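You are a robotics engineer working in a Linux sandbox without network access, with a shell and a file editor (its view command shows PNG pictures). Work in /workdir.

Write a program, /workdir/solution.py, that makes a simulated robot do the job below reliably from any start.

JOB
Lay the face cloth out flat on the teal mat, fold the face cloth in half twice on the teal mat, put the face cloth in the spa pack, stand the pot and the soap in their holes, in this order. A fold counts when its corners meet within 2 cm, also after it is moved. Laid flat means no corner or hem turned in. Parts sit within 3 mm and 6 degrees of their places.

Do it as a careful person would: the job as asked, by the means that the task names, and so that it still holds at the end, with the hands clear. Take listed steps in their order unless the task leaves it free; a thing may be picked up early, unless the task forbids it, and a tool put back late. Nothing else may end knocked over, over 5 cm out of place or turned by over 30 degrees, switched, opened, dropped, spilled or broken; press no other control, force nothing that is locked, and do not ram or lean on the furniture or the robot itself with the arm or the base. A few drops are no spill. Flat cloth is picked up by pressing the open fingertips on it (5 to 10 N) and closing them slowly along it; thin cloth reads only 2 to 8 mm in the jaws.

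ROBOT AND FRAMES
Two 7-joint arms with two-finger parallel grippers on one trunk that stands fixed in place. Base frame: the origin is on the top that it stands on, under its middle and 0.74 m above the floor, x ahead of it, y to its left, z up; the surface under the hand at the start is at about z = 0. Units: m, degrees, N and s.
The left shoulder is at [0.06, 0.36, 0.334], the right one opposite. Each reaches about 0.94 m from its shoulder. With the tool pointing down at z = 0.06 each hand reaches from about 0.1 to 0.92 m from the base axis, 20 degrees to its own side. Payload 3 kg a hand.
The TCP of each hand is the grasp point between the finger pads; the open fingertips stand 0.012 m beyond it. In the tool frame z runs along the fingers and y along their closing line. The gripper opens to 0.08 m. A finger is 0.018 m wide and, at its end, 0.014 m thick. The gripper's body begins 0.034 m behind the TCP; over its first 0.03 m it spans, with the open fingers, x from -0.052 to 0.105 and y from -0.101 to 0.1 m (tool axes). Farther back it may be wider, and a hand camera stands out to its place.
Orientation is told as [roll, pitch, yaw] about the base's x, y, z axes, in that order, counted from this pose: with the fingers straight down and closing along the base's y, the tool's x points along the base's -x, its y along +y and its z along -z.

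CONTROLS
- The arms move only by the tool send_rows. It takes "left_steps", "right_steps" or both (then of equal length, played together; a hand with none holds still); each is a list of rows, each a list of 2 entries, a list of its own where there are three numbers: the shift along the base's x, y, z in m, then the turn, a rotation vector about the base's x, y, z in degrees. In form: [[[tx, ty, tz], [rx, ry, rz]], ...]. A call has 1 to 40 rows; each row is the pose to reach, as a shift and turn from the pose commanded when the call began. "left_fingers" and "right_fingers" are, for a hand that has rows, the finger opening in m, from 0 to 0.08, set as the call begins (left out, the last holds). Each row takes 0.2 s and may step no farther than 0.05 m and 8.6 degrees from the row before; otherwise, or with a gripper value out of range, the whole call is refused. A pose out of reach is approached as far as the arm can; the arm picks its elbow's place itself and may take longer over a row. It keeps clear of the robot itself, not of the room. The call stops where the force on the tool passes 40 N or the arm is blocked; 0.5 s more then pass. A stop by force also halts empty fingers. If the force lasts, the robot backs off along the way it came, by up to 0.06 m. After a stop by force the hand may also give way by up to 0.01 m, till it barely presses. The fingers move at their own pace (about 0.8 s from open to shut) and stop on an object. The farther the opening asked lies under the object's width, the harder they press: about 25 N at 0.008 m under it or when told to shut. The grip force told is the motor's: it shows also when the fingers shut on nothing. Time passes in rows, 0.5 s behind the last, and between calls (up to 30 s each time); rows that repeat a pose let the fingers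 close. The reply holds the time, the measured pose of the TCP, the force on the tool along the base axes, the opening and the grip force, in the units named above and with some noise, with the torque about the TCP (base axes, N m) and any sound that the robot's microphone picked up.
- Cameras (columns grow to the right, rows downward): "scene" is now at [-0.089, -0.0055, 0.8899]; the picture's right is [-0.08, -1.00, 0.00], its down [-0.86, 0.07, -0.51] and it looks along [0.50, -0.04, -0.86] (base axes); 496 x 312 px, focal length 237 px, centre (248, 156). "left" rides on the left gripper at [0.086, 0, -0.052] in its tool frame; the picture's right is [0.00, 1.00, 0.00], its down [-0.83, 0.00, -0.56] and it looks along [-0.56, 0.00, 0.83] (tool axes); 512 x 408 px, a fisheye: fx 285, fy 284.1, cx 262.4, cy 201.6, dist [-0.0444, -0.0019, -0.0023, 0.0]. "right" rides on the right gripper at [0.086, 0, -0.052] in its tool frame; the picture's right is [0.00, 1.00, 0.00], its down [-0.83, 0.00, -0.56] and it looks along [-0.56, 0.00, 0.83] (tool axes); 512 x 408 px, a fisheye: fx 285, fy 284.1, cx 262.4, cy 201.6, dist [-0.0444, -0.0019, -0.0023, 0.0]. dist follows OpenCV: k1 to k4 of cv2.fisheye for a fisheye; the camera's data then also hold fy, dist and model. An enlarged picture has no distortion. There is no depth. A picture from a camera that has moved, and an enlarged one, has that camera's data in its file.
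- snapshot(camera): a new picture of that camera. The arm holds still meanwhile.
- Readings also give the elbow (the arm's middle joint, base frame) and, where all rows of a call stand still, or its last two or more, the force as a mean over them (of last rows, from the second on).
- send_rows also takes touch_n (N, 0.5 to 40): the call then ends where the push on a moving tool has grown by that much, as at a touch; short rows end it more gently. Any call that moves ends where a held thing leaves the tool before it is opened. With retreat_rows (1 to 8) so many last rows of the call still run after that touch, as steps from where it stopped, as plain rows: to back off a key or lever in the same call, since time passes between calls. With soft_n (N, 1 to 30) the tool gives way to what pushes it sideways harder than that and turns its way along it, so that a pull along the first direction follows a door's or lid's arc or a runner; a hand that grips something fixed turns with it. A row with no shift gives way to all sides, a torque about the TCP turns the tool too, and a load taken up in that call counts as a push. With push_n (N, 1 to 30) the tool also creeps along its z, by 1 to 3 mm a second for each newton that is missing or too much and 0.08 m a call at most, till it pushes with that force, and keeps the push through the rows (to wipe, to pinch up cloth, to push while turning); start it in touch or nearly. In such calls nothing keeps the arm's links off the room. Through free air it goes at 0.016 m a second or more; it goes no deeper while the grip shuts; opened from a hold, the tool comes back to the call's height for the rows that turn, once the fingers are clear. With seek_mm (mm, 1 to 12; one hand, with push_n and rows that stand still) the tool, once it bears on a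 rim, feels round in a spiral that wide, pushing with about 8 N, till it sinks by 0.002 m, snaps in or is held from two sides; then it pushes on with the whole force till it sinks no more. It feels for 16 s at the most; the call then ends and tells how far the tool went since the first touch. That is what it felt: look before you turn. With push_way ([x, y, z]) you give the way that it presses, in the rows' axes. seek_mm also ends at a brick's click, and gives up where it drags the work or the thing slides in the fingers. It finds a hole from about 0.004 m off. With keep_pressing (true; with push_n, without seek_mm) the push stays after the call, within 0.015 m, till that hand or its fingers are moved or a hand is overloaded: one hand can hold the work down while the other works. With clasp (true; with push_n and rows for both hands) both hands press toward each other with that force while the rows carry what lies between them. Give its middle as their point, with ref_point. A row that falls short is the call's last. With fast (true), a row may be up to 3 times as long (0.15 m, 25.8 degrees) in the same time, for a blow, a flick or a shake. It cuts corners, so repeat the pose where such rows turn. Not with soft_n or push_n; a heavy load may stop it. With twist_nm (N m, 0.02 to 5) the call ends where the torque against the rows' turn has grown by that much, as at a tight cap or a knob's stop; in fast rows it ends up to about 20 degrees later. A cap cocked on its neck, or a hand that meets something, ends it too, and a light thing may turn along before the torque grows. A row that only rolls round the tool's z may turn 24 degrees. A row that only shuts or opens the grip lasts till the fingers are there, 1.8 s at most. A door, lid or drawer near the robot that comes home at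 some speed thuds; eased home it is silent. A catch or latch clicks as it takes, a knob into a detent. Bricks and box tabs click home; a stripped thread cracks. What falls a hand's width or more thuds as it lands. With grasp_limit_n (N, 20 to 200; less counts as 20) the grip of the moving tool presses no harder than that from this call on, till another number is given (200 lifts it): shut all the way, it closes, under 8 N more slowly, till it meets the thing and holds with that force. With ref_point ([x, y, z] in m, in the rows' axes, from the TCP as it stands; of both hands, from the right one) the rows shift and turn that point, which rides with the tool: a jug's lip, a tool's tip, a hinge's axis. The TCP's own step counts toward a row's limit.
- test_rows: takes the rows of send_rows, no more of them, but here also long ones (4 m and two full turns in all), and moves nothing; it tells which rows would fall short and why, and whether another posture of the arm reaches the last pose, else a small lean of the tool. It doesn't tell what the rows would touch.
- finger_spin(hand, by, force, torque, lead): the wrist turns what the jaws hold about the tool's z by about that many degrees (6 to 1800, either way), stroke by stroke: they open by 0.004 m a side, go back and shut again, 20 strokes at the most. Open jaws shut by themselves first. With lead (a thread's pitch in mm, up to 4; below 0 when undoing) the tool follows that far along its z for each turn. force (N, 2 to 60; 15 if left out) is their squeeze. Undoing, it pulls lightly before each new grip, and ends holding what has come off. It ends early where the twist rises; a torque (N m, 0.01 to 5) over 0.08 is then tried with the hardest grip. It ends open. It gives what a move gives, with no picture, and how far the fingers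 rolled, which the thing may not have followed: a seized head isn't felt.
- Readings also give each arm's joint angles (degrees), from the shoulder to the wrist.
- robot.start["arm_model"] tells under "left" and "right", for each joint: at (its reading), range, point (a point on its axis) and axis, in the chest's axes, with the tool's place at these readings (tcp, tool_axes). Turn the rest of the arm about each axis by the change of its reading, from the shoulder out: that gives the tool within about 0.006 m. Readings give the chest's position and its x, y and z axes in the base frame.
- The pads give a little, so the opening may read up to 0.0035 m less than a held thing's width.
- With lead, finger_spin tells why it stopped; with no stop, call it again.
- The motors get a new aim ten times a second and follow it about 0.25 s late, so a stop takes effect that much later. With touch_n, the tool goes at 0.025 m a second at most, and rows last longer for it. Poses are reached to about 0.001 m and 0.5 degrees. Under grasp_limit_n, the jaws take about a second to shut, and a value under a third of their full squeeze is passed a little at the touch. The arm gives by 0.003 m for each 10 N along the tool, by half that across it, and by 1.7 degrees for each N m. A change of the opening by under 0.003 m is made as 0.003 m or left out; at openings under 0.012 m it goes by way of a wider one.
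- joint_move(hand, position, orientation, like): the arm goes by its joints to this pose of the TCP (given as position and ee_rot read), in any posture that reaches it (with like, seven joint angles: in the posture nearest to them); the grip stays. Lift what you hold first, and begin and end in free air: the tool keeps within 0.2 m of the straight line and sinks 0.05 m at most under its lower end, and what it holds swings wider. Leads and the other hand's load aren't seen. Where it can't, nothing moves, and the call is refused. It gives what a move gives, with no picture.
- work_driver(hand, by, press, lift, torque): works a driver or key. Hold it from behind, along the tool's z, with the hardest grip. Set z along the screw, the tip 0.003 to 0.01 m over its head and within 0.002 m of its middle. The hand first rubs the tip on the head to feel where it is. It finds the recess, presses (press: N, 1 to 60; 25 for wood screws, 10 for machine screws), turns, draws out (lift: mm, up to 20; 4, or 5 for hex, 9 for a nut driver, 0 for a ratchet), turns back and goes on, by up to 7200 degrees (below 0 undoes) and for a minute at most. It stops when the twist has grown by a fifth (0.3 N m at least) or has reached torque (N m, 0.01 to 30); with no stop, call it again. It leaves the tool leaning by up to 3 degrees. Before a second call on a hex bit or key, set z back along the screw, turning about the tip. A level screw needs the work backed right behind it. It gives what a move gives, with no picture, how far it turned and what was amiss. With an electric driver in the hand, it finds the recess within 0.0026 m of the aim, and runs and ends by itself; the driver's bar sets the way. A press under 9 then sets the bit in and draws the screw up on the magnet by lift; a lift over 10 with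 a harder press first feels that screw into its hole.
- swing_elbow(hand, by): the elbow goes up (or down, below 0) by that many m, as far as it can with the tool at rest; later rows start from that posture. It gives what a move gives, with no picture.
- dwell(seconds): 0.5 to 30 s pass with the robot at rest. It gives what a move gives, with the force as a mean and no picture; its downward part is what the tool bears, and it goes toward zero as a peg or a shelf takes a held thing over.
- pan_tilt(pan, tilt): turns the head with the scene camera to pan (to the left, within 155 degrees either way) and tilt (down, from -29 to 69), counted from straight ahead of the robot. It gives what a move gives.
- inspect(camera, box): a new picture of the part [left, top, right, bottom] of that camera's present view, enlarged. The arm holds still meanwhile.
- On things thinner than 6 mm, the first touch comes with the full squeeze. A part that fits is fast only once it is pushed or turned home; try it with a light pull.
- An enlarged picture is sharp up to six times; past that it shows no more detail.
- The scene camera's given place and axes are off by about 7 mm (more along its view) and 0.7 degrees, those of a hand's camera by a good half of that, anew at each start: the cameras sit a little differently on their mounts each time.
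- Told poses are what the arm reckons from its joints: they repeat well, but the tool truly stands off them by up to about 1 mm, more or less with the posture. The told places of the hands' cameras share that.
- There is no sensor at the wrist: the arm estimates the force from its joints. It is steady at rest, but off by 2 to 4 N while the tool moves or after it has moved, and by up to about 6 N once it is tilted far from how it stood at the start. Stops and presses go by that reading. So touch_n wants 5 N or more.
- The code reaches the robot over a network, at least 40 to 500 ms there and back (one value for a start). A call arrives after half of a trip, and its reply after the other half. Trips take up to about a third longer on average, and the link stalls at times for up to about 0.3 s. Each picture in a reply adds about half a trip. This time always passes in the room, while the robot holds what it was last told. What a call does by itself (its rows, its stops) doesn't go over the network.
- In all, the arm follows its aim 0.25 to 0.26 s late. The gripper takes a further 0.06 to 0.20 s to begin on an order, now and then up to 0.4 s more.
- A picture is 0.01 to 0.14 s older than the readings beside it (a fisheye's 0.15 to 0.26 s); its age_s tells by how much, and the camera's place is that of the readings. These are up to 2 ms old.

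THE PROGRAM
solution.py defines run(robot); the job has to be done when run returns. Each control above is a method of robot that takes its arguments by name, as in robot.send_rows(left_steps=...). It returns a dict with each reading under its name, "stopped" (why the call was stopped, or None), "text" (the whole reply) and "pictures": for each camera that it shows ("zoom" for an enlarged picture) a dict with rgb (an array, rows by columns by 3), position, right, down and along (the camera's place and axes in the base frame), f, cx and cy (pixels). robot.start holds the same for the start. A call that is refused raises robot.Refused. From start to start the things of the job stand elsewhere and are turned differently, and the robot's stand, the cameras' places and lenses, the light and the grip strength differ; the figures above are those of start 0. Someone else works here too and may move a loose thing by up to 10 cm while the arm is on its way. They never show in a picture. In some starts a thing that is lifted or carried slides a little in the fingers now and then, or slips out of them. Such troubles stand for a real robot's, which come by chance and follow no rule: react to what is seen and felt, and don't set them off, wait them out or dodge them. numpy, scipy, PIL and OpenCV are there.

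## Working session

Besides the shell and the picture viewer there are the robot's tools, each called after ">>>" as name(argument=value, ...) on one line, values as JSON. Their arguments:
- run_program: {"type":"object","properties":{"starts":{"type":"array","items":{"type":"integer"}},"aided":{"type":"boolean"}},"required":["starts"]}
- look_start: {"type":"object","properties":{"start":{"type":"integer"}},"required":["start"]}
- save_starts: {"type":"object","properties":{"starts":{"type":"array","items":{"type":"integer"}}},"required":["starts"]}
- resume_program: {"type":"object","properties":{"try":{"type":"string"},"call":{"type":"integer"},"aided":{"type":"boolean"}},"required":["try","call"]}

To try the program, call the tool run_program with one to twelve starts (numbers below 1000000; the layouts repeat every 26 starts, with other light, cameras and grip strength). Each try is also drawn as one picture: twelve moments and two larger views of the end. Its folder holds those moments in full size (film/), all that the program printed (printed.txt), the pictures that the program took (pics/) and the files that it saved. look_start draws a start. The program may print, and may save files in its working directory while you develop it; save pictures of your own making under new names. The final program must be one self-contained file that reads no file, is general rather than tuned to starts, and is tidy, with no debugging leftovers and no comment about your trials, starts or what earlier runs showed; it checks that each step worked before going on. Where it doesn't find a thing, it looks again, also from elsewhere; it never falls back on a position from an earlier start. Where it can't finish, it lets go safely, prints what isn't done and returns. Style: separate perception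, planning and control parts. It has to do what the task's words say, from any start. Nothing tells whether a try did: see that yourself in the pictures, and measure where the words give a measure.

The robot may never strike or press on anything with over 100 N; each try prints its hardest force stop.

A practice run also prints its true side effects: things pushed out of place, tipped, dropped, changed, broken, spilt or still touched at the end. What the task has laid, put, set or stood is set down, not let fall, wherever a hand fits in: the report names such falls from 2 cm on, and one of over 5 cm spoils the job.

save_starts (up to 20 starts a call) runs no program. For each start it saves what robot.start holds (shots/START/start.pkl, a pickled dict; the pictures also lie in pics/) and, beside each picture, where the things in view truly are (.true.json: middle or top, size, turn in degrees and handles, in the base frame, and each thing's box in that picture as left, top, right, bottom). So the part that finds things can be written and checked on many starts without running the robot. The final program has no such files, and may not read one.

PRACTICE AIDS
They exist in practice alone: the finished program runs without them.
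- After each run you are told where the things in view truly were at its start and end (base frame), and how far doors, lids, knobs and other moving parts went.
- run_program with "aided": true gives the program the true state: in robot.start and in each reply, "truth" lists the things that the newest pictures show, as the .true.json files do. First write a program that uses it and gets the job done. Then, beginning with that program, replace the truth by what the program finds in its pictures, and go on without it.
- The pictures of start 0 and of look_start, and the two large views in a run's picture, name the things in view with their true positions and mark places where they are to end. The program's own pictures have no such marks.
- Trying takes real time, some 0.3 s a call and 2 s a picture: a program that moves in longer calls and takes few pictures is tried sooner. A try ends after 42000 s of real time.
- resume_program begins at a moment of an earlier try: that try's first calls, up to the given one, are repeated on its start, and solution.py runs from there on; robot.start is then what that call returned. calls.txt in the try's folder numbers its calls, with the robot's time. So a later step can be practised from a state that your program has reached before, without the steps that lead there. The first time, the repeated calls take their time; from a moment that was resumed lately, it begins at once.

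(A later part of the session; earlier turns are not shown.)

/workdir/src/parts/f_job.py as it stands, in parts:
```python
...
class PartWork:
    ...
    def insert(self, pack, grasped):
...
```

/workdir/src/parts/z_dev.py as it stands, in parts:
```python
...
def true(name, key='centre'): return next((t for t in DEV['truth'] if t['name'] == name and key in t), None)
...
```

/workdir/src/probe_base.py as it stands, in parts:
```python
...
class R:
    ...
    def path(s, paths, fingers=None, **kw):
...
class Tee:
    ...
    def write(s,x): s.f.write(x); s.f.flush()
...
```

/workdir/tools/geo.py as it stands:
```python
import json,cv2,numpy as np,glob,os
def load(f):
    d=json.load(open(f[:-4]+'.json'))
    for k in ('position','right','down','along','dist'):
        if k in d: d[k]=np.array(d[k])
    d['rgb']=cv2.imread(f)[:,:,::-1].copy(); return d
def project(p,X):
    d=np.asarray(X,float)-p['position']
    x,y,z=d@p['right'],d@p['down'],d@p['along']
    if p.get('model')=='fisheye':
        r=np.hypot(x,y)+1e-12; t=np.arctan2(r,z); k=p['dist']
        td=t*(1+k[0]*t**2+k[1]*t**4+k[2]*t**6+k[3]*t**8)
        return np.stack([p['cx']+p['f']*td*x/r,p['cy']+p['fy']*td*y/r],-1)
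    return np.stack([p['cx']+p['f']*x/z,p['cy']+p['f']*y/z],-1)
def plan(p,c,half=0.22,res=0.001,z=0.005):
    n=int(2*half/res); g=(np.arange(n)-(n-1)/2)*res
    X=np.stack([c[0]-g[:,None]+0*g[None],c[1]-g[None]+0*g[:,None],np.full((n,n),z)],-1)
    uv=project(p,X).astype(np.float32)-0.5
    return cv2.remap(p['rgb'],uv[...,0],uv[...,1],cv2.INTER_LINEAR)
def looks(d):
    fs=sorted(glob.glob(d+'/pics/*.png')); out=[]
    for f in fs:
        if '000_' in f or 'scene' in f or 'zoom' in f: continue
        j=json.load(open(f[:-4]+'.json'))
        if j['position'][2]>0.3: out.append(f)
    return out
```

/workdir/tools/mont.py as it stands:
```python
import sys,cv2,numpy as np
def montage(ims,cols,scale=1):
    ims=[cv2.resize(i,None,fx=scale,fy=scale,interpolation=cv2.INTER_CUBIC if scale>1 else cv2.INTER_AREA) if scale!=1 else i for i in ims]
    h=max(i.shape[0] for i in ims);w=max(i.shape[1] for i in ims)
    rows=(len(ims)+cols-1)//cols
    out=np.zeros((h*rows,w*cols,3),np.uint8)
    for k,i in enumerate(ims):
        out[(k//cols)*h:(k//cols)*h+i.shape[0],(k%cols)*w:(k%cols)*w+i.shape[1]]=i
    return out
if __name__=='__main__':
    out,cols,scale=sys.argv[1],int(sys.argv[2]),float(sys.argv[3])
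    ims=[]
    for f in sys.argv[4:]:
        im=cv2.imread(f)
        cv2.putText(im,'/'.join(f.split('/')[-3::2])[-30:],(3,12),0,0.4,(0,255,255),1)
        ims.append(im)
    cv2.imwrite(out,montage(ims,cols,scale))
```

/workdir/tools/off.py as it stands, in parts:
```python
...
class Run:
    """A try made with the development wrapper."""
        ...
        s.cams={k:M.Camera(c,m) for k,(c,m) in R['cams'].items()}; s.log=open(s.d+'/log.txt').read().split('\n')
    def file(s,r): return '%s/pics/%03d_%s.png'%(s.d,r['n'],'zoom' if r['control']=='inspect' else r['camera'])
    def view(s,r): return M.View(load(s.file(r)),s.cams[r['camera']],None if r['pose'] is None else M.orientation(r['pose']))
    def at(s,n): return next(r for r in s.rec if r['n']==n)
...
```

```bash
cd /workdir; ls runs | tail -15; ls runs/021_start1 runs/021_start1/pics | head -70; head -30 runs/021_start1/calls.txt; cat runs/021_start1/log.txt | head -120; cat /tmp/t.py
```

```text
019_start8
019_start9
020_start25
021_start0
021_start1
021_start10
021_start12
021_start2
021_start3
021_start4
021_start5
021_start6
021_start7
021_start8
021_start9
runs/021_start1:
calls.txt
film
film.png
log.txt
pics
printed.txt
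rec.pkl
solution.py

runs/021_start1/pics:
000_left.json
000_left.png
000_right.json
000_right.png
000_scene.json
000_scene.png
001_scene.json
001_scene.png
003_left.json
003_left.png
004_right.json
004_right.png
007_left.json
007_left.png
008_right.json
008_right.png
010_left.json
010_left.png
011_right.json
011_right.png
012_scene.json
012_scene.png
017_left.json
017_left.png
018_scene.json
018_scene.png
022_right.json
022_right.png
031_right.json
031_right.png
038_left.json
038_left.png
050_right.json
050_right.png
067_left.json
067_left.png
068_right.json
068_right.png
082_left.json
082_left.png
083_right.json
083_right.png
099_left.json
099_left.png
100_right.json
100_right.png
111_left.json
111_left.png
112_right.json
112_right.png
113_zoom.json
113_zoom.png
114_zoom.json
114_zoom.png
126_left.json
126_left.png
127_zoom.json
127_zoom.png
129_left.json
1 0.2 s snapshot
2 2.9 s send_rows
3 3.1 s snapshot
4 3.5 s snapshot
5 8.1 s send_rows
6 8.3 s snapshot
7 8.7 s snapshot
8 11.8 s send_rows
9 12.1 s snapshot
10 12.4 s snapshot
11 13.1 s snapshot
12 18.2 s send_rows
13 24.0 s send_rows
14 24.2 s snapshot
15 25.0 s snapshot
16 27.1 s send_rows
17 30.4 s send_rows
18 30.7 s snapshot
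19 34.4 s send_rows
20 38.5 s send_rows
21 40.7 s send_rows
22 42.4 s send_rows
23 47.7 s send_rows
24 50.9 s send_rows
25 51.1 s snapshot
26 54.8 s send_rows
27 55.0 s test_rows
28 55.2 s test_rows
29 60.6 s send_rows
30 60.8 s snapshot
   0    0.0 >> survey
  10   11.8 mat [499.0, -9.3] 0.3 z0.0 {'name': 'teal mat', 'top': [0.5, -0.01, 0.0], 'size': [0.39, 0.39], 'yaw': 90.0}
  14   24.0 pack [565.4, 345.9] 90.3 z0.0 TRUE [567, 345] 90.0 tilt 0 foot 0.0
  18   30.4 tray [291.5, -277.8] 99.0 z0.0 True TRUE [292, -280] 99.0 tilt 0 foot 0.0
  25   50.9 tray [294.1, -293.6] 99.0 z0.0 True TRUE [296, -296] 99.0 tilt 0 foot 0.0
  25   50.9 >> lay_from_tray
  27   54.8    TXT test_rows left hand would fall short: row 6, 7 (row 6: the arm would meet the robot's body; short by 0.011 m and 0.0 degrees; no clear posture reaches the last pose from here; it d
  35   69.5 pinch l [209, -261, 19] w5.1 g16
  44   89.9 pinch r [359, -236, 20] w4.2 g26
  47   98.5 stretched 286
  53  107.2 cloth area 0.595 corners [([559, -178], 86), ([642, -117], 112), ([584, 202], 65), ([381, 64], 77)]  TRUE open 0.62 top 48 c0-c3 [-194, -134, -28] c1-c2 [77, -151, 2]
  53  107.2 >> lay_again
  58  117.5 pinch l [410, 62, 15] w4.5 g21 r [567, -152, 16] w8.6 g20
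  65  129.8 cloth area 0.966 corners [([647, -135], 90), ([627, 166], 86), ([334, 151], 83), ([346, -139], 88)]  TRUE open 1.00 top 10 sides [293, 292, 301, 301] mid [490, 10]
  65  129.8 >> lay_again
  72  145.7 pinch l [608, 148, 16] w4.5 g6 r [626, -119, 17] w5.4 g5
  79  158.2 cloth area 0.978 corners [([656, -140], 87), ([646, 156], 90), ([348, 155], 82), ([357, -145], 88)] flat TRUE open 1.00 top 7 sides [297, 302, 299, 296] mid [502, 7]
  79  158.2 RES flat TRUE open 1.00 top 7 sides [297, 302, 299, 296] mid [502, 7]
  79  158.2 >> fold_once
  83  168.9 pinch l [502, 137, 16] w4.5 g26 r [512, -123, 17] w4.5 g26
  89  180.0 cloth area 0.514 corners [([576, -150], 93), ([556, 156], 120), ([420, 144], 91), ([423, -154], 93)]  TRUE open 0.54 top 17 c0-c3 [-10, 9, -4] c1-c2 [-9, 4, -4]
  89  180.0 RES fold1 size [312, 162] area 0.509 ledge x+ 0 y- 0 y+ 10 w [148, 151] TRUE open 0.54 top 17 c0-c3 [-10, 9, -4] c1-c2 [-9, 4, -4]
  91  180.0 >> fold_twice
  96  196.9 pinch l [513, 116, 18] w9.0 g26
 100  204.6 stack 4 size [161, 161] area 0.261 ledge x+ 16 y- 15 y+ 0 TRUE open 0.28 top 43 x [-5, -1, 8, 0] y [2, 9, 5, -16] z [22, 3, 6, 13] SPREAD 25
 101  204.6 RES fold2 size [161, 161] area 0.261 ledge x+ 16 y- 15 y+ 0 TRUE open 0.28 top 43 x [-5, -1, 8, 0] y [2, 9, 5, -16] z [22, 3, 6, 13] SPREAD 25
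 101  204.6 >> stow
 103  208.2 pack [566.1, 346.1] 90.3 z0.0 TRUE [567, 345] 90.0 tilt 0 foot 0.0
 105  211.8 stack 4 size [161, 161] area 0.262 ledge x+ 5 y- 15 y+ 0 TRUE open 0.28 top 43 x [-5, -1, 8, 0] y [2, 9, 5, -16] z [22, 3, 6, 13] SPREAD 25
 110  221.9 pinch l [512, -96, 23] w18.6 g23
 115  233.7 pack [565.0, 345.8] 90.4 z0.0 TRUE [567, 345] 90.0 tilt 0 foot 0.0
 117  236.1 stack 5 size [160, 153] area 0.250 ledge x+ 12 y- 10 y+ 0 TRUE open 0.27 top 35 x [-3, -3, 6, 1] y [4, 10, -2, -11] z [23, 7, 8, 13] SPREAD 21
 118  236.1 RES stow size [160, 153] area 0.250 ledge x+ 12 y- 10 y+ 0 off [0, -9] TRUE open 0.27 top 35 x [-3, -3, 6, 1] y [4, 10, -2, -11] z [23, 7, 8, 13] SPREAD 21
 120  238.7 pack [565.4, 346.0] 90.3 z0.0 TRUE [567, 345] 90.0 tilt 0 foot 0.0
 122  242.7 hole [568.1, 344.6] 90.3 z0.0  TRUE [567, 345] 90.0 tilt 0 foot 0.0
 127  248.7 soap [385.2, 362.7] -63.1 z5.5 TRUE [387, 362] 117.0 tilt 0 foot 0.0
 132  254.9 pot [373.1, 287.8] -45.0 z2.7 TRUE [375, 287] 88.0 tilt 0 foot 0.0
 132  254.9 >> pick
 137  263.5 felt False 27.7
 139  265.6 held [-0.1  1. ] tcp [375.1, 288.1, 27.7, -89.3] TRUE [376, 287] 88.0 tilt 0 foot 0.0
 139  265.6 >> insert
 141  271.4 held [0.  1.3] tcp [618.7, 448.2, 73.3, -89.8] TRUE [619, 447] 87.0 tilt 1 foot 0.045
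 143  275.0 felt True 35.7
 145  277.7 >> is_seated
 149  283.7 felt True 52.1
 150  284.9 RES seated pot True TRUE [619, 447] 87.0 tilt 0 foot 0.008 [-1.3 -0.4]
 152  288.8 pack [565.7, 345.6] 90.3 z0.0 TRUE [567, 345] 90.0 tilt 0 foot 0.0
 154  291.4 hole [566.2, 345.3] 90.1 z0.0  TRUE [567, 345] 90.0 tilt 0 foot 0.0
 158  295.4 soap [387.2, 363.8] -63.1 z6.7 TRUE [387, 362] 117.0 tilt 0 foot 0.0
 158  295.4 >> pick
 163  302.2 felt False 27.1
 165  304.4 held [0.4 1.3] tcp [385.2, 361.6, 27.2, 26.9] TRUE [387, 363] 117.0 tilt 0 foot 0.0
 165  304.4 >> insert
 167  307.7 held [1.1 1.3] tcp [530.5, 448.6, 73.9, 0.0] TRUE [532, 449] 90.0 tilt 1 foot 0.046
 169  310.8 felt True 48.2
 170  317.4    TXT send_rows the left tool went since the first touch: [0.0006, -0.0015, -0.0117]
 170  317.4    TXT send_rows stopped in row 3 (left hand): it sank and bears again, or is held from two sides; the commanded pose is now the measured one
 171  318.3 felt False 34.3
 173  321.0 >> is_seated
 177  326.9 felt True 47.1
 178  328.0 RES seated soap True TRUE [532, 446] 90.0 tilt 0 foot 0.008 [-1.3 -2. ]
 178  328.0 >> restore_tray
 179  330.7 END real 2468 s
import sys; sys.path.insert(0,'/workdir/tools')
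from off import *
for R in runs(21):
    out=[]
    for i,r in enumerate(R.rec):
        if r['camera']!='left' or r['control']!='snapshot': continue
        p=r['pose']
        if not(abs(p[2]-0.10)<0.002 and p[4]>20): continue
        v=R.view(r); tool=M.Frame(np.zeros(2),p[3]); P=tru(r,'spa pack')
        for part,nm in((M.POT,'night cream pot'),(M.SOAP,'boxed soap')):
            t=tru(r,nm)
            if t and M.length(v.place[:2]-t['centre'][:2])<0.015 and t['foot_top_z'][0]==0:
                f,sh=M.fit_part([v],part,M.Frame(np.array(t['centre'][:2]),t['yaw'])); out.append('%s %s %.2f y%d'%(part.name,np.round(tool.local(f.centre-t['centre'][:2])*1000,1),sh,p[3]))
            if P and r['tag']!='is_seated' or P and i>0 and 0:
                pk=M.Frame(np.array(P['centre'][:2]),P['yaw']); h=pk.world(part.hole)
                if M.length(v.place[:2]-h)<0.015 and not(t and M.length(h-t['centre'][:2])<0.03):
                    f=M.fit_hole(v,pk,part); out.append('H%s %s'%(part.name,f and np.round(tool.local(f.world(part.hole)-h)*1000,1)))
            elif P:
                pk=M.Frame(np.array(P['centre'][:2]),P['yaw']); h=pk.world(part.hole)
                if M.length(v.place[:2]-h)<0.015 and not(t and M.length(h-t['centre'][:2])<0.03):
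                    f=M.fit_hole(v,pk,part); out.append('H%s %s'%(part.name,f and np.round(tool.local(f.world(part.hole)-h)*1000,1)))
    print(R.start,'age',v.picture.get('age_s'),'mount',np.round(R.cams['left'].mount*1000,1),' | '.join(out))
```

```bash
cd /workdir; python3 - <<'E'
import re
s=open('tools/off.py').read()
s=s.replace("""    def file(s,r): return '%s/pics/%03d_%s.png'%(s.d,r['n'],'zoom' if r['control']=='inspect' else r['camera'])
""","""        fs=sorted((f for f in glob.glob(s.d+'/pics/*.png') if not os.path.basename(f).startswith('000_')),key=lambda f:int(os.path.basename(f).split('_')[0]))
        for r,f in zip(s.rec,fs):
            assert f[:-4].split('_')[-1]==('zoom' if r['control']=='inspect' else r['camera']),(f,r['n'],r['camera'])
            r['file']=f
    def file(s,r): return r['file']
""")
open('tools/off.py','w').write(s)
E
python3 /tmp/t.py
```

```text
0 age 0.2 mount [-3.9 -2.2 -1.  -5.1 -4.1 -0.6] Hpot [-0.7  0.1] | pot [-0.3  0.2] 1.00 y-95 | Hsoap [0.1 0.2] | soap [0.1 0.1] 1.00 y-75
1 age 0.211 mount [-6.2 -0.2  3.1 -1.5 -0.4 10.4] Hpot [0.1 0.5] | pot [-0.7 -0.2] 1.00 y-90 | Hsoap [-1.   0.2] | soap [-1.1  0.8] 1.00 y27
2 age 0.245 mount [ 1.1  0.8  5.3  9.3 -5.4 11.8] Hpot [-1.  -0.1] | pot [-1.2  0.4] 1.00 y-80 | Hsoap [-0.6 -0.1]
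3 age 0.222 mount [ 2.9  0.1 -3.9 -0.2  1.  -1. ] Hpot [0.2 0.3] | pot [0.4 0.1] 1.00 y-92 | Hsoap [-0.  -0.1] | soap [-0.5  1.2] 1.00 y24
4 age 0.203 mount [ 2.6  2.  -3.4  2.  -8.5 -0.4] Hpot [-0.6  2.6] | pot [-2.   2.1] 1.00 y-91 | Hsoap [-0.3  1.5] | soap [-1.9  1.9] 0.96 y2
5 age 0.162 mount [ -0.9  -0.3  -6.7   6.4 -14.9  -1.2] Hpot [-1.7 -1.2] | pot [-1.7 -1. ] 1.00 y-99 | Hsoap [-3.3 -1.9] | soap [-0.4 -1. ] 1.00 y-75 | Hsoap [-3.  -1.4] | soap [-0.3 -1.1] 1.00 y-79
6 age 0.187 mount [-0.7  1.6 -3.3 -0.2  2.8 -0.2] Hpot [0.2 0.2] | pot [-0.2  0.2] 1.00 y-100 | Hsoap [ 0.6 -0.2] | soap [-0.   0.4] 1.00 y-36
7 age 0.209 mount [-0.7  2.1  3.3 -2.2 -1.   1.8] Hpot [0.5 0. ] | pot [-0.8 -0.3] 1.00 y-89 | Hsoap [ 1.1 -0.9] | soap [-1.  -0.1] 1.00 y20
8 age 0.202 mount [-7.2  1.9  6.3  4.2 -4.7 -3.5] Hpot [-1.1  2.1] | pot [-1.7  1.4] 1.00 y-52 | Hsoap [-1.   1.1] | soap [-2.1  2.6] 1.00 y-53
9 age 0.233 mount [-5.3  2.   2.4 -3.  -8.7  3.1] Hpot [-2.3  1.6] | pot [-1.8  1.4] 1.00 y-86 | Hsoap [ 0.3 -0.3] | soap [-2.9  0.7] 1.00 y42
10 age 0.223 mount [ 3.1  3.3  4.9  1.5  2.6 -4.7] Hpot [0.4 1.9] | pot [0.8 1.6] 1.00 y-64 | Hpot [-0.1  1.3] | pot [0.5 1.6] 1.00 y-44 | Hsoap [ 2.2 -0.2] | Hsoap [ 3.2 -0.7] | soap [0.8 1.3] 1.00 y-112
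12 age 0.186 mount [ 0.3  0.3  0.7  5.   1.6 -6.3] Hpot [-0.5  1.1] | pot [-0.5  0.3] 1.00 y-86 | Hpot [-0.5  0.7] | pot [0.2 1.7] 1.00 y-26 | Hsoap [0.9 1.8] | soap [-0.2  1.2] 1.00 y-22
```

```bash
cd /workdir; for s in 0 1 2 3 4 5 6 7 8 9 10 12; do echo "== $s"; grep -E "RES (flat|fold|stow)|>> fold_twice" -A0 runs/021_start$s/log.txt | grep -v ">>" | cut -c13-200; done; cat tools/res.sh tools/last.sh; cat runs/021_start1/printed.txt | head -30
```

```text
== 0
== 1
RES flat TRUE open 1.00 top 7 sides [297, 302, 299, 296] mid [502, 7]

RES fold1 size [312, 162] area 0.509 ledge x+ 0 y- 0 y+ 10 w [148, 151] TRUE open 0.54 top 17 c0-c3 [-10, 9, -4] c1-c2 [-9, 4, -4]

RES fold2 size [161, 161] area 0.261 ledge x+ 16 y- 15 y+ 0 TRUE open 0.28 top 43 x [-5, -1, 8, 0] y [2, 9, 5, -16] z [22, 3, 6, 13] SPREAD 25

RES stow size [160, 153] area 0.250 ledge x+ 12 y- 10 y+ 0 off [0, -9] TRUE open 0.27 top 35 x [-3, -3, 6, 1] y [4, 10, -2, -11] z [23, 7, 8, 13] SPREAD 21
== 2
RES flat TRUE open 1.00 top 7 sides [296, 295, 297, 300] mid [491, -51]

RES fold1 size [316, 157] area 0.501 ledge x+ 0 y- 0 y+ 17 w [148, 146] TRUE open 0.53 top 18 c0-c3 [-10, 19, -2] c1-c2 [17, 15, -4]

RES fold2 size [231, 188] area 0.333 ledge x+ 0 y- 14 y+ 0 TRUE open 0.38 top 41 c0-c3 [58, 177, -18] c1-c2 [16, 16, -4]
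== 3
RES flat TRUE open 1.00 top 8 sides [300, 297, 294, 301] mid [492, -13]

RES fold1 size [312, 157] area 0.492 ledge x+ 0 y- 0 y+ 12 w [147, 146] TRUE open 0.53 top 17 c0-c3 [-8, 13, -1] c1-c2 [11, 13, -3]

RES fold2 size [160, 155] area 0.249 ledge x+ 6 y- 11 y+ 0 TRUE open 0.28 top 42 x [-5, 9, -2, -3] y [-2, 15, 1, -15] z [17, 3, 6, 8] SPREAD 32

RES stow size [159, 144] area 0.225 ledge x+ 9 y- 0 y+ 0 off [1, -11] TRUE open 0.24 top 49 x [0, -4, 2, 2] y [0, -3, 7, -4] z [29, 7, 12, 11] SPREAD 12
== 4
RES flat TRUE open 1.00 top 8 sides [301, 297, 296, 300] mid [493, -10]

RES fold1 size [319, 152] area 0.504 ledge x+ 0 y- 0 y+ 18 w [149, 148] TRUE open 0.53 top 33 c0-c3 [-5, 20, -1] c1-c2 [25, 17, 0]

RES fold2 size [156, 155] area 0.246 ledge x+ 14 y- 4 y+ 0 TRUE open 0.27 top 42 x [-3, 14, -10, -2] y [-4, 13, -5, -5] z [19, 3, 3, 13] SPREAD 30

RES stow size [161, 142] area 0.225 ledge x+ 0 y- 5 y+ 0 off [-1, -8] TRUE open 0.25 top 43 x [-1, 18, -11, -4] y [-14, 45, -15, -15] z [17, 7, 7, 11] SPREAD 67
== 5
RES flat TRUE open 1.00 top 9 sides [302, 301, 291, 295] mid [504, -5]

RES fold1 size [315, 163] area 0.501 ledge x+ 0 y- 0 y+ 14 w [147, 146] TRUE open 0.53 top 17 c0-c3 [-9, 15, 0] c1-c2 [6, 14, -2]

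RES fold2 size [161, 158] area 0.256 ledge x+ 14 y- 12 y+ 0 TRUE open 0.28 top 36 x [-7, 7, 3, -4] y [-2, 16, 2, -15] z [19, 4, 5, 11] SPREAD 33

RES stow size [164, 145] area 0.233 ledge x+ 11 y- 7 y+ 0 off [2, -12] TRUE open 0.25 top 50 x [-1, 1, 2, -2] y [5, 5, -1, -8] z [27, 7, 10, 11] SPREAD 13
== 6
== 7
RES flat TRUE open 1.00 top 8 sides [294, 298, 300, 297] mid [508, -5]

RES fold1 size [315, 160] area 0.503 ledge x+ 0 y- 0 y+ 16 w [147, 147] TRUE open 0.53 top 17 c0-c3 [-5, 15, -1] c1-c2 [9, 15, -1]

RES fold2 size [160, 158] area 0.256 ledge x+ 12 y- 11 y+ 0 TRUE open 0.28 top 39 x [-4, 7, -1, -2] y [0, 15, 0, -14] z [20, 5, 4, 12] SPREAD 30

RES stow size [161, 147] area 0.233 ledge x+ 8 y- 5 y+ 0 off [4, -11] TRUE open 0.25 top 49 x [1, 1, -3, 0] y [4, 4, 0, -7] z [28, 7, 9, 12] SPREAD 11
== 8
== 9
RES flat TRUE open 1.00 top 8 sides [297, 295, 293, 301] mid [491, -1]

RES fold1 size [312, 152] area 0.489 ledge x+ 0 y- 0 y+ 15 w [149, 144] TRUE open 0.51 top 33 c0-c3 [-4, 15, -1] c1-c2 [25, 12, -1]

RES fold2 size [158, 147] area 0.242 ledge x+ 4 y- 11 y+ 0 TRUE open 0.26 top 53 x [5, 9, -15, 2] y [2, 12, -1, -11] z [14, 3, 4, 9] SPREAD 27

RES stow size [153, 153] area 0.239 ledge x+ 4 y- 6 y+ 0 off [2, -15] TRUE open 0.28 top 38 x [6, 11, -17, -1] y [0, 15, -5, -9] z [13, 7, 7, 10] SPREAD 34
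== 10
RES flat TRUE open 1.00 top 11 sides [297, 296, 301, 299] mid [492, -6]

RES fold1 size [311, 162] area 0.506 ledge x+ 0 y- 0 y+ 5 w [147, 152] TRUE open 0.53 top 18 c0-c3 [-1, 7, -9] c1-c2 [-10, 6, -2]

RES fold2 size [168, 164] area 0.269 ledge x+ 19 y- 19 y+ 0 TRUE open 0.28 top 45 x [-5, 0, 12, -8] y [1, 12, 8, -20] z [19, 3, 6, 5] SPREAD 35

RES stow size [162, 159] area 0.257 ledge x+ 12 y- 17 y+ 0 off [-2, -10] TRUE open 0.28 top 38 x [0, 1, 11, -10] y [4, 11, 4, -19] z [23, 7, 9, 7] SPREAD 32
== 12
RES flat TRUE open 1.00 top 8 sides [300, 297, 297, 298] mid [496, -9]

RES fold1 size [314, 162] area 0.507 ledge x+ 0 y- 0 y+ 10 w [148, 150] TRUE open 0.54 top 18 c0-c3 [-9, 13, -1] c1-c2 [-3, 9, -4]

RES fold2 size [164, 159] area 0.260 ledge x+ 12 y- 16 y+ 0 TRUE open 0.28 top 39 x [-6, 4, 6, -5] y [2, 14, 5, -19] z [19, 3, 7, 12] SPREAD 34

RES stow size [161, 150] area 0.236 ledge x+ 14 y- 14 y+ 0 off [1, -11] TRUE open 0.26 top 49 x [-3, 0, 7, -2] y [4, 10, 2, -15] z [23, 7, 7, 8] SPREAD 25
#!/bin/bash
cd /workdir; N=$1; shift
for s in "$@"; do echo -n "== $s "; grep -E "^RES|^shut|TXT|Error" runs/${N}_start$s/log.txt | sed -E 's/^shut t ([0-9.]+) \|l [^w]*w([0-9.]+) g([0-9.]+) \|r [^w]*w([0-9.]+) g([0-9.]+)/w \2 \4/; s/ 0\.0(79|80|49|50|8|5)[0-9]?$//' | cut -c1-140 | tr '\n' ';' | sed 's/RES/\n /g'; echo; done
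#!/bin/bash
cd /workdir; date; D=${1:-$(ls -d runs/* | tail -1)}; echo $D; tail -1 $D/calls.txt
python3 tools/mont.py view/m.png ${COLS:-4} ${SC:-0.75} $(ls $D/pics/*.png | grep -v 000_)
```

```bash
cd /workdir; cat src/common.py; cat src/p11.py; python3 -c "
import json
d=json.load(open('shots/1/pics/000_scene.true.json'))
for t in d['things']: print(t)
print({k:v for k,v in d.items() if k!='things'})
"
```

```text
def flat(robot,r,st,zrel=0.075):
    yc,c,t=first(robot,r,st,zrel); print('RES first',zrel,t['lies_open'],t['top_z'],sides(c))
    for k in range(3):
        if sides(c).min()>0.288 and t['top_z']<0.014 and t['lies_open']>0.97: return yc,c,t
        i,j=[(0,1),(2,3)][k%2]
        a,b=sorted([c[i,:2],c[j,:2]],key=lambda p:-p[1]); e=(a-b)/np.linalg.norm(a-b); n=np.array([e[1],-e[0]])
        if n@(np.array(t['centre'][:2])-a)<0: n=-n
        th=ang(e); w=0.035; inn=0.003+w/2
        pl=a-e*0.016+n*inn; pr=b+e*0.016+n*inn
        down(r,{'left':(*pl,th-180),'right':(*pr,th)},z=0.016,fingers={'left':w,'right':w}); pinch(r,['left','right'])
        sep=np.linalg.norm(pl-pr); m=(pl+pr)/2; d=-1 if n[0]>0 else 1
        go(r,[pair(m,sep,th,0.06),pair(m+n*0.15,sep,th,0.25),pair((0.5-d*0.2,yc),sep,90,0.33)]); r.show('up')
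        lay(r,d,yc,sep,0.05,inn)
        c,t=look(r,yc,'lay%d'%(k+2)); print('RES lay',t['lies_open'],t['top_z'],sides(c))
    if t['lies_open']<0.95: raise RuntimeError('not flat')
    return yc,c,t
def spread(c):
    c=c[:,:2]; return 'rel',np.round((c-c.mean(0))*1000).astype(int).tolist(),'max',round(max(np.linalg.norm(a-b) for a in c for b in c),3)
import cv2
def project(p,X):
    d=np.asarray(X,float)-p['position']
    x,y,z=d@np.array(p['right']),d@np.array(p['down']),d@np.array(p['along'])
    r=np.hypot(x,y)+1e-12; t=np.arctan2(r,z); k=p['dist']
    td=t*(1+k[0]*t**2+k[1]*t**4+k[2]*t**6+k[3]*t**8)
    return np.stack([p['cx']+p['f']*td*x/r,p['cy']+p['fy']*td*y/r],-1)
def cloth_points(p,c,z,half=0.16):
    g=np.arange(-half,half,0.001); X=np.stack([c[0]+g[:,None]+0*g[None],c[1]+g[None]+0*g[:,None],np.full((len(g),len(g)),z)],-1)
    uv=project(p,X).astype(np.float32)-0.5
    im=cv2.remap(np.asarray(p['rgb'],np.uint8),uv[...,0],uv[...,1],cv2.INTER_LINEAR).astype(float)
    m=((im[...,0]-im[...,1])>0.14*im[...,0]+3).astype(np.uint8)
    m=cv2.morphologyEx(m,cv2.MORPH_OPEN,np.ones((5,5),np.uint8))
    n,lab,st,_=cv2.connectedComponentsWithStats(m)
    if n<2: return np.array([c+[a,b] for a in np.arange(-.08,.08,.01) for b in np.arange(-.08,.08,.01)])
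    return X[lab==1+np.argmax(st[1:,4])][:,:2]
def rel(c,n):
    q=np.array([n[1],-n[0]]); d=c[:,:2]-c[:,:2].mean(0)
    return 'along %s across %s max %d'%(np.round(d@n*1000).astype(int).tolist(),np.round(d@q*1000).astype(int).tolist(),1000*max(np.linalg.norm(a-b) for a in d for b in d))
def fresh(r,cam='scene'):
    t=thing(r.last,'face cloth')
    if t is None or 1: t=thing(r.r.snapshot(camera=cam),'face cloth') or thing(r.r.snapshot(camera='scene'),'face cloth')
    return np.array(t['own_corners']),t
def stepped(r,h,w,shift,push=8):
    r.move({h:(None,None)},hold=2,push_n=push); N=int(np.ceil((w-0.014)/0.009))
    for k in range(1,N+1):
        ww=w+(0.014-w)*k/N; p=r.cmd[h][0].copy(); p[:2]+=shift*(w-0.014)/2/N
        r.move({h:(p,None)},push_n=push,fingers={h:ww})
    r.move({h:(None,None)},push_n=push,fingers={h:0}); r.show('shut')
def fold1(robot,r,yc,c,w=0.04,zr=0.028,bias=0.0,xe=0.44,roll=0):
    a=(c[0,:2]+c[3,:2])/2; b=(c[1,:2]+c[2,:2])/2; e=(a-b)/np.linalg.norm(a-b); th=ang(e); n=np.array([e[1],-e[0]])
    pl=a-e*0.018+n*bias; pr=b+e*0.018+n*bias; sep=np.linalg.norm(pl-pr); m=(pl+pr)/2
    down(r,{'left':(*pl,th-180),'right':(*pr,th)},z=0.016,fingers={'left':w,'right':w}); pinch(r,['left','right'])
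    go(r,[pair(m,sep,th,0.10),pair(m,sep,th,0.17),pair((xe+0.19,yc),sep,90,0.175)],step=0.03)
    zr+=roll*0.00085; lean=lambda p:((*p[0],0,roll),(*p[1],0,-roll))
    go(r,[pair((xe+0.16,yc),sep,90,0.15),lean(pair((xe+0.03,yc),sep,90,zr+0.015)),lean(pair((xe,yc),sep,90,zr))],step=0.025)
    go(r,[lean(pair((xe,yc),sep,90,zr))],fingers={'left':0.05,'right':0.05})
    c,t=look(r,yc,'fold1'); print('RES fold1',t['lies_open'],t['top_z'],np.round((c[0]-c[3])*1000),np.round((c[1]-c[2])*1000))
    return c,t
def run(robot):
    quiet()
    import time,os; st=int(os.getcwd().split('start')[-1])
    r=R(robot); S=robot.start
    my=thing(S,'teal mat','top')['top'][1]; P=thing(S,'spa pack'); pot=thing(S,'night cream pot'); soap=thing(S,'boxed soap'); cl_=thing(S,'face cloth')
    for box in ([110,80,270,200],[230,80,390,220]): robot.inspect(camera='scene',box=box)
    o=robot.test_rows(left_steps=[[[0,-0.1,0],[0,0,0]]]); print('TEST',{k:v for k,v in o.items() if k!='truth'})
    o=robot.test_rows(left_steps=[[[0,-0.1,0],[0,0,0]],[[0.3,-0.7,-0.1],[0,0,60]]]); print('TEST',{k:v for k,v in o.items() if k!='truth'})
    def both(): robot.snapshot(camera='left'); robot.snapshot(camera='right')
    via(r,{'left':[(0.56,my+0.15,0.27,0,15)],'right':[(0.56,my-0.15,0.27,0,15)]}); both()
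    via(r,{'left':[(0.5,my+0.14,0.29,-90)],'right':[(0.5,my-0.14,0.29,90)]}); both()
    via(r,{'left':[(0.50,my+0.15,0.29,-170)],'right':[(0.50,my-0.15,0.29,170)]}); both()
    tc=cl_['centre']
    via(r,{'left':[(0.5,my+0.25,0.29,-60)],'right':[(tc[0]+0.03,tc[1]+0.07,0.25,90,25)]}); robot.snapshot(camera='right')
    via(r,{'right':[(0.58,-0.48,0.28,20)]})
    pc=np.array(P['centre'][:2]); a=unit(P['yaw']); b=unit(P['yaw']+90)
    yaw=P['yaw']%180-90
    H={'pot':pc+a*0.103-b*0.050,'soap':pc+a*0.103+b*0.036}
    ic=pc+a*0.103
    def over(p,z,yaw,pitch=25):
        c=-unit(yaw)*(0.086*np.cos(np.radians(pitch))-0.052*np.sin(np.radians(pitch)))
        via(r,{'left':[(*(np.array(p[:2])-c),z,yaw,pitch)]}); return robot.snapshot(camera='left')
    over(pc,0.25,0); over(H['pot'],0.10,yaw); over(H['soap'],0.10,yaw)
    q=pc+a*0.103-b*0.087
    via(r,{'left':[(*q,0.08,yaw),(*q,0.05,yaw)]},fingers={'left':0.0}); via(r,{'left':[(*q,0.015,yaw)]},touch_n=5,step=0.004); r.show('RES insert top'); via(r,{'left':[(*q,0.1,yaw)]})
    for name,t,full in (('pot',pot,'night cream pot'),('soap',soap,'boxed soap')):
        via(r,{'left':[here(r,'left',0.05)]},fingers={'left':0.06})
        o=over(t['centre'],0.2,0); t=thing(o,full); p=np.array(t['centre'][:2])
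        g=0 if name=='pot' else (t['yaw']+90+120)%180-120
        if name=='pot': g=(ang(np.array(soap['centre'][:2])-p)+120)%180-120
        o=over(p,0.10,g); t=thing(o,full); p=np.array(t['centre'][:2]); print('TRUE',t)
        via(r,{'left':[(*p,0.07,g)]}); o=robot.snapshot(camera='left'); t=thing(o,full); p=np.array(t['centre'][:2])
        via(r,{'left':[(*p,0.05,g),(*p,0.031,g)]},step=0.01)
        r.move({'left':(None,None)},fingers={'left':0},grasp_limit_n=20,hold=2); r.show('RES grip')
        o=robot.snapshot(camera='left'); print('RES held',thing(o,full))
        h=H[name]
        via(r,{'left':[(*p,0.09,g),(*h,0.09,yaw),(*h,0.062,yaw)]}); o=robot.snapshot(camera='left'); print('RES above',thing(o,full))
        via(r,{'left':[(*h,0.033,yaw)]},touch_n=6,step=0.004); r.show('RES in')
        if r.pos('left')[2]>0.04:
            r.move({'left':(None,None)},hold=2,push_n=8,seek_mm=7); r.show('RES seek')
        o=robot.snapshot(camera='left')
        w=r.last['left_width']; r.move({'left':(None,None)},fingers={'left':w+0.010},hold=2); via(r,{'left':[here(r,'left',0.05)]},step=0.02)
        o=over(h,0.10,yaw); t=thing(o,full); P2=thing(o,'spa pack'); d=np.array(t['centre'][:2])-P2['centre'][:2]
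        print('RES placed',t,'hole',round(d@a,4),round(d@b,4),P2['centre'],P['centre'])
    over(pc,0.25,0)
{'name': 'face cloth', 'centre': [0.292, -0.282, 0.018], 'corners': [[0.208, -0.384, 0.016], [0.396, -0.355, 0.007], [0.381, -0.204, 0.007], [0.181, -0.207, 0.011]], 'top_z': 0.048, 'own_corners': [[0.208, -0.384, 0.016], [0.396, -0.355, 0.007], [0.381, -0.204, 0.007], [0.181, -0.207, 0.011]], 'lies_open': 0.4, 'box': [283, 159, 335, 208]}
{'name': 'teal mat', 'top': [0.5, -0.01, 0.0], 'size': [0.39, 0.39], 'yaw': 90.0}
{'name': 'spa pack', 'top': [0.567, 0.307, 0.004], 'size': [0.204, 0.206], 'yaw': 90.0}
{'name': 'spa pack', 'centre': [0.567, 0.345, 0.018], 'size': [0.29, 0.216, 0.035], 'yaw': 90.0, 'tilt': 0, 'foot_top_z': [0.0, 0.035], 'box': [132, 117, 200, 160]}
{'name': 'night cream pot', 'centre': [0.375, 0.287, 0.016], 'size': [0.035, 0.035, 0.032], 'yaw': 88.0, 'tilt': 0, 'foot_top_z': [0.0, 0.032], 'box': [171, 168, 181, 178]}
{'name': 'boxed soap', 'centre': [0.387, 0.362, 0.014], 'size': [0.033, 0.085, 0.027], 'yaw': 117.0, 'tilt': 0, 'foot_top_z': [0.0, 0.027], 'box': [152, 161, 167, 182]}
{'time_s': 0.0}
```

View /workdir/runs/021_start7/film.png

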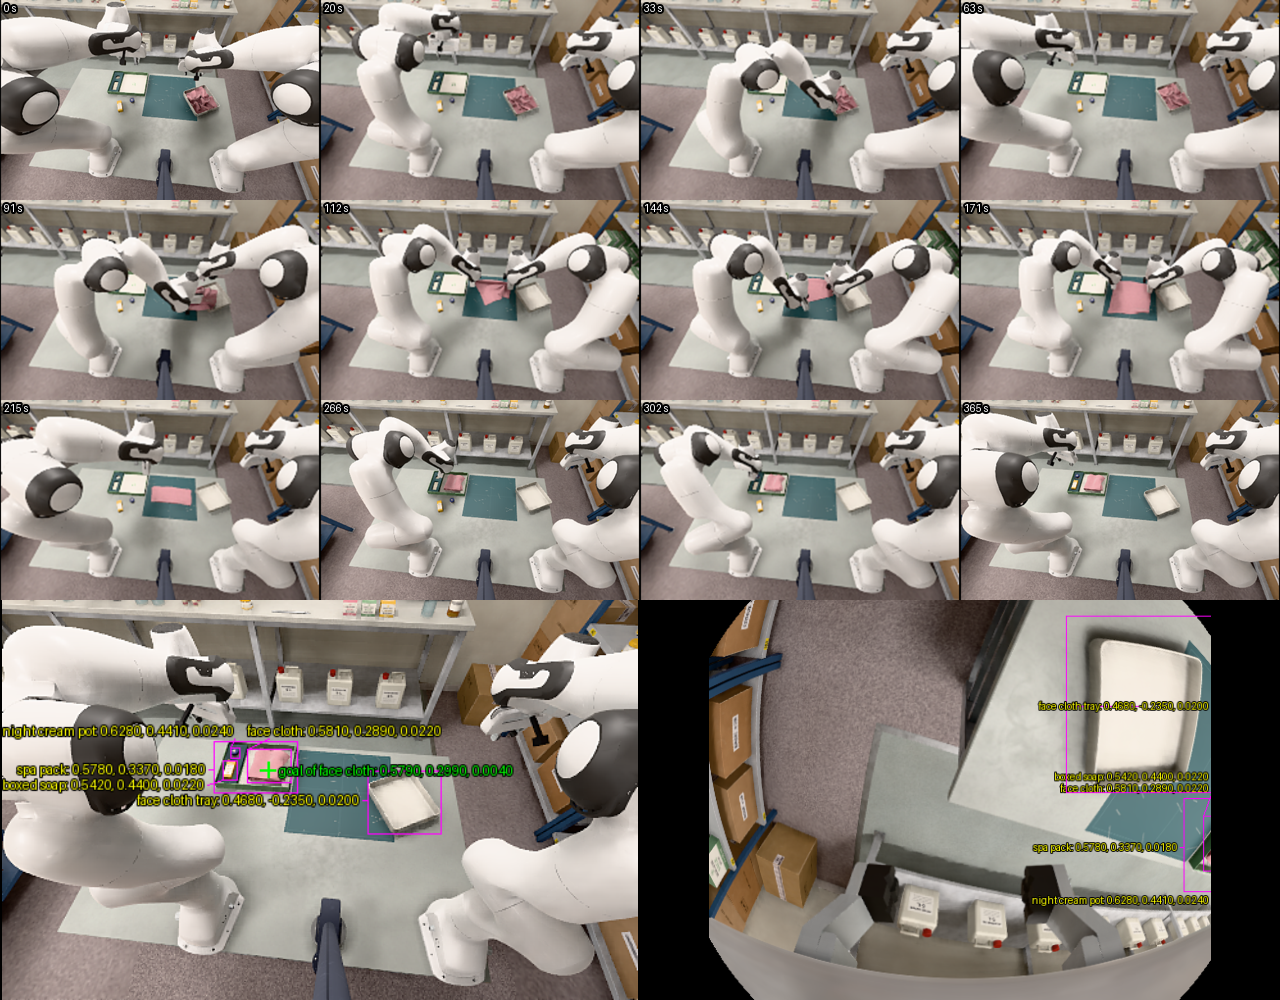

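```bash
cd /workdir; cat > /tmp/z.py <<'E'
import sys; sys.path.insert(0,'/workdir/tools')
from off import *
fs=[]
for s in (1,3,4,7):
    R=Run('021_start%d'%s)
    z=[r['file'] for r in R.rec if r['control']=='inspect']
    print(s,len(z)); fs+= [z[0],z[1],z[2],z[4]]
os.system('python3 tools/mont.py view/m.png 4 0.8 '+' '.join(fs))
print(cv2.imread(fs[0]).shape)
E
python3 /tmp/z.py
```

```text
1 5
3 5
4 5
7 5
(512, 512, 3)
```

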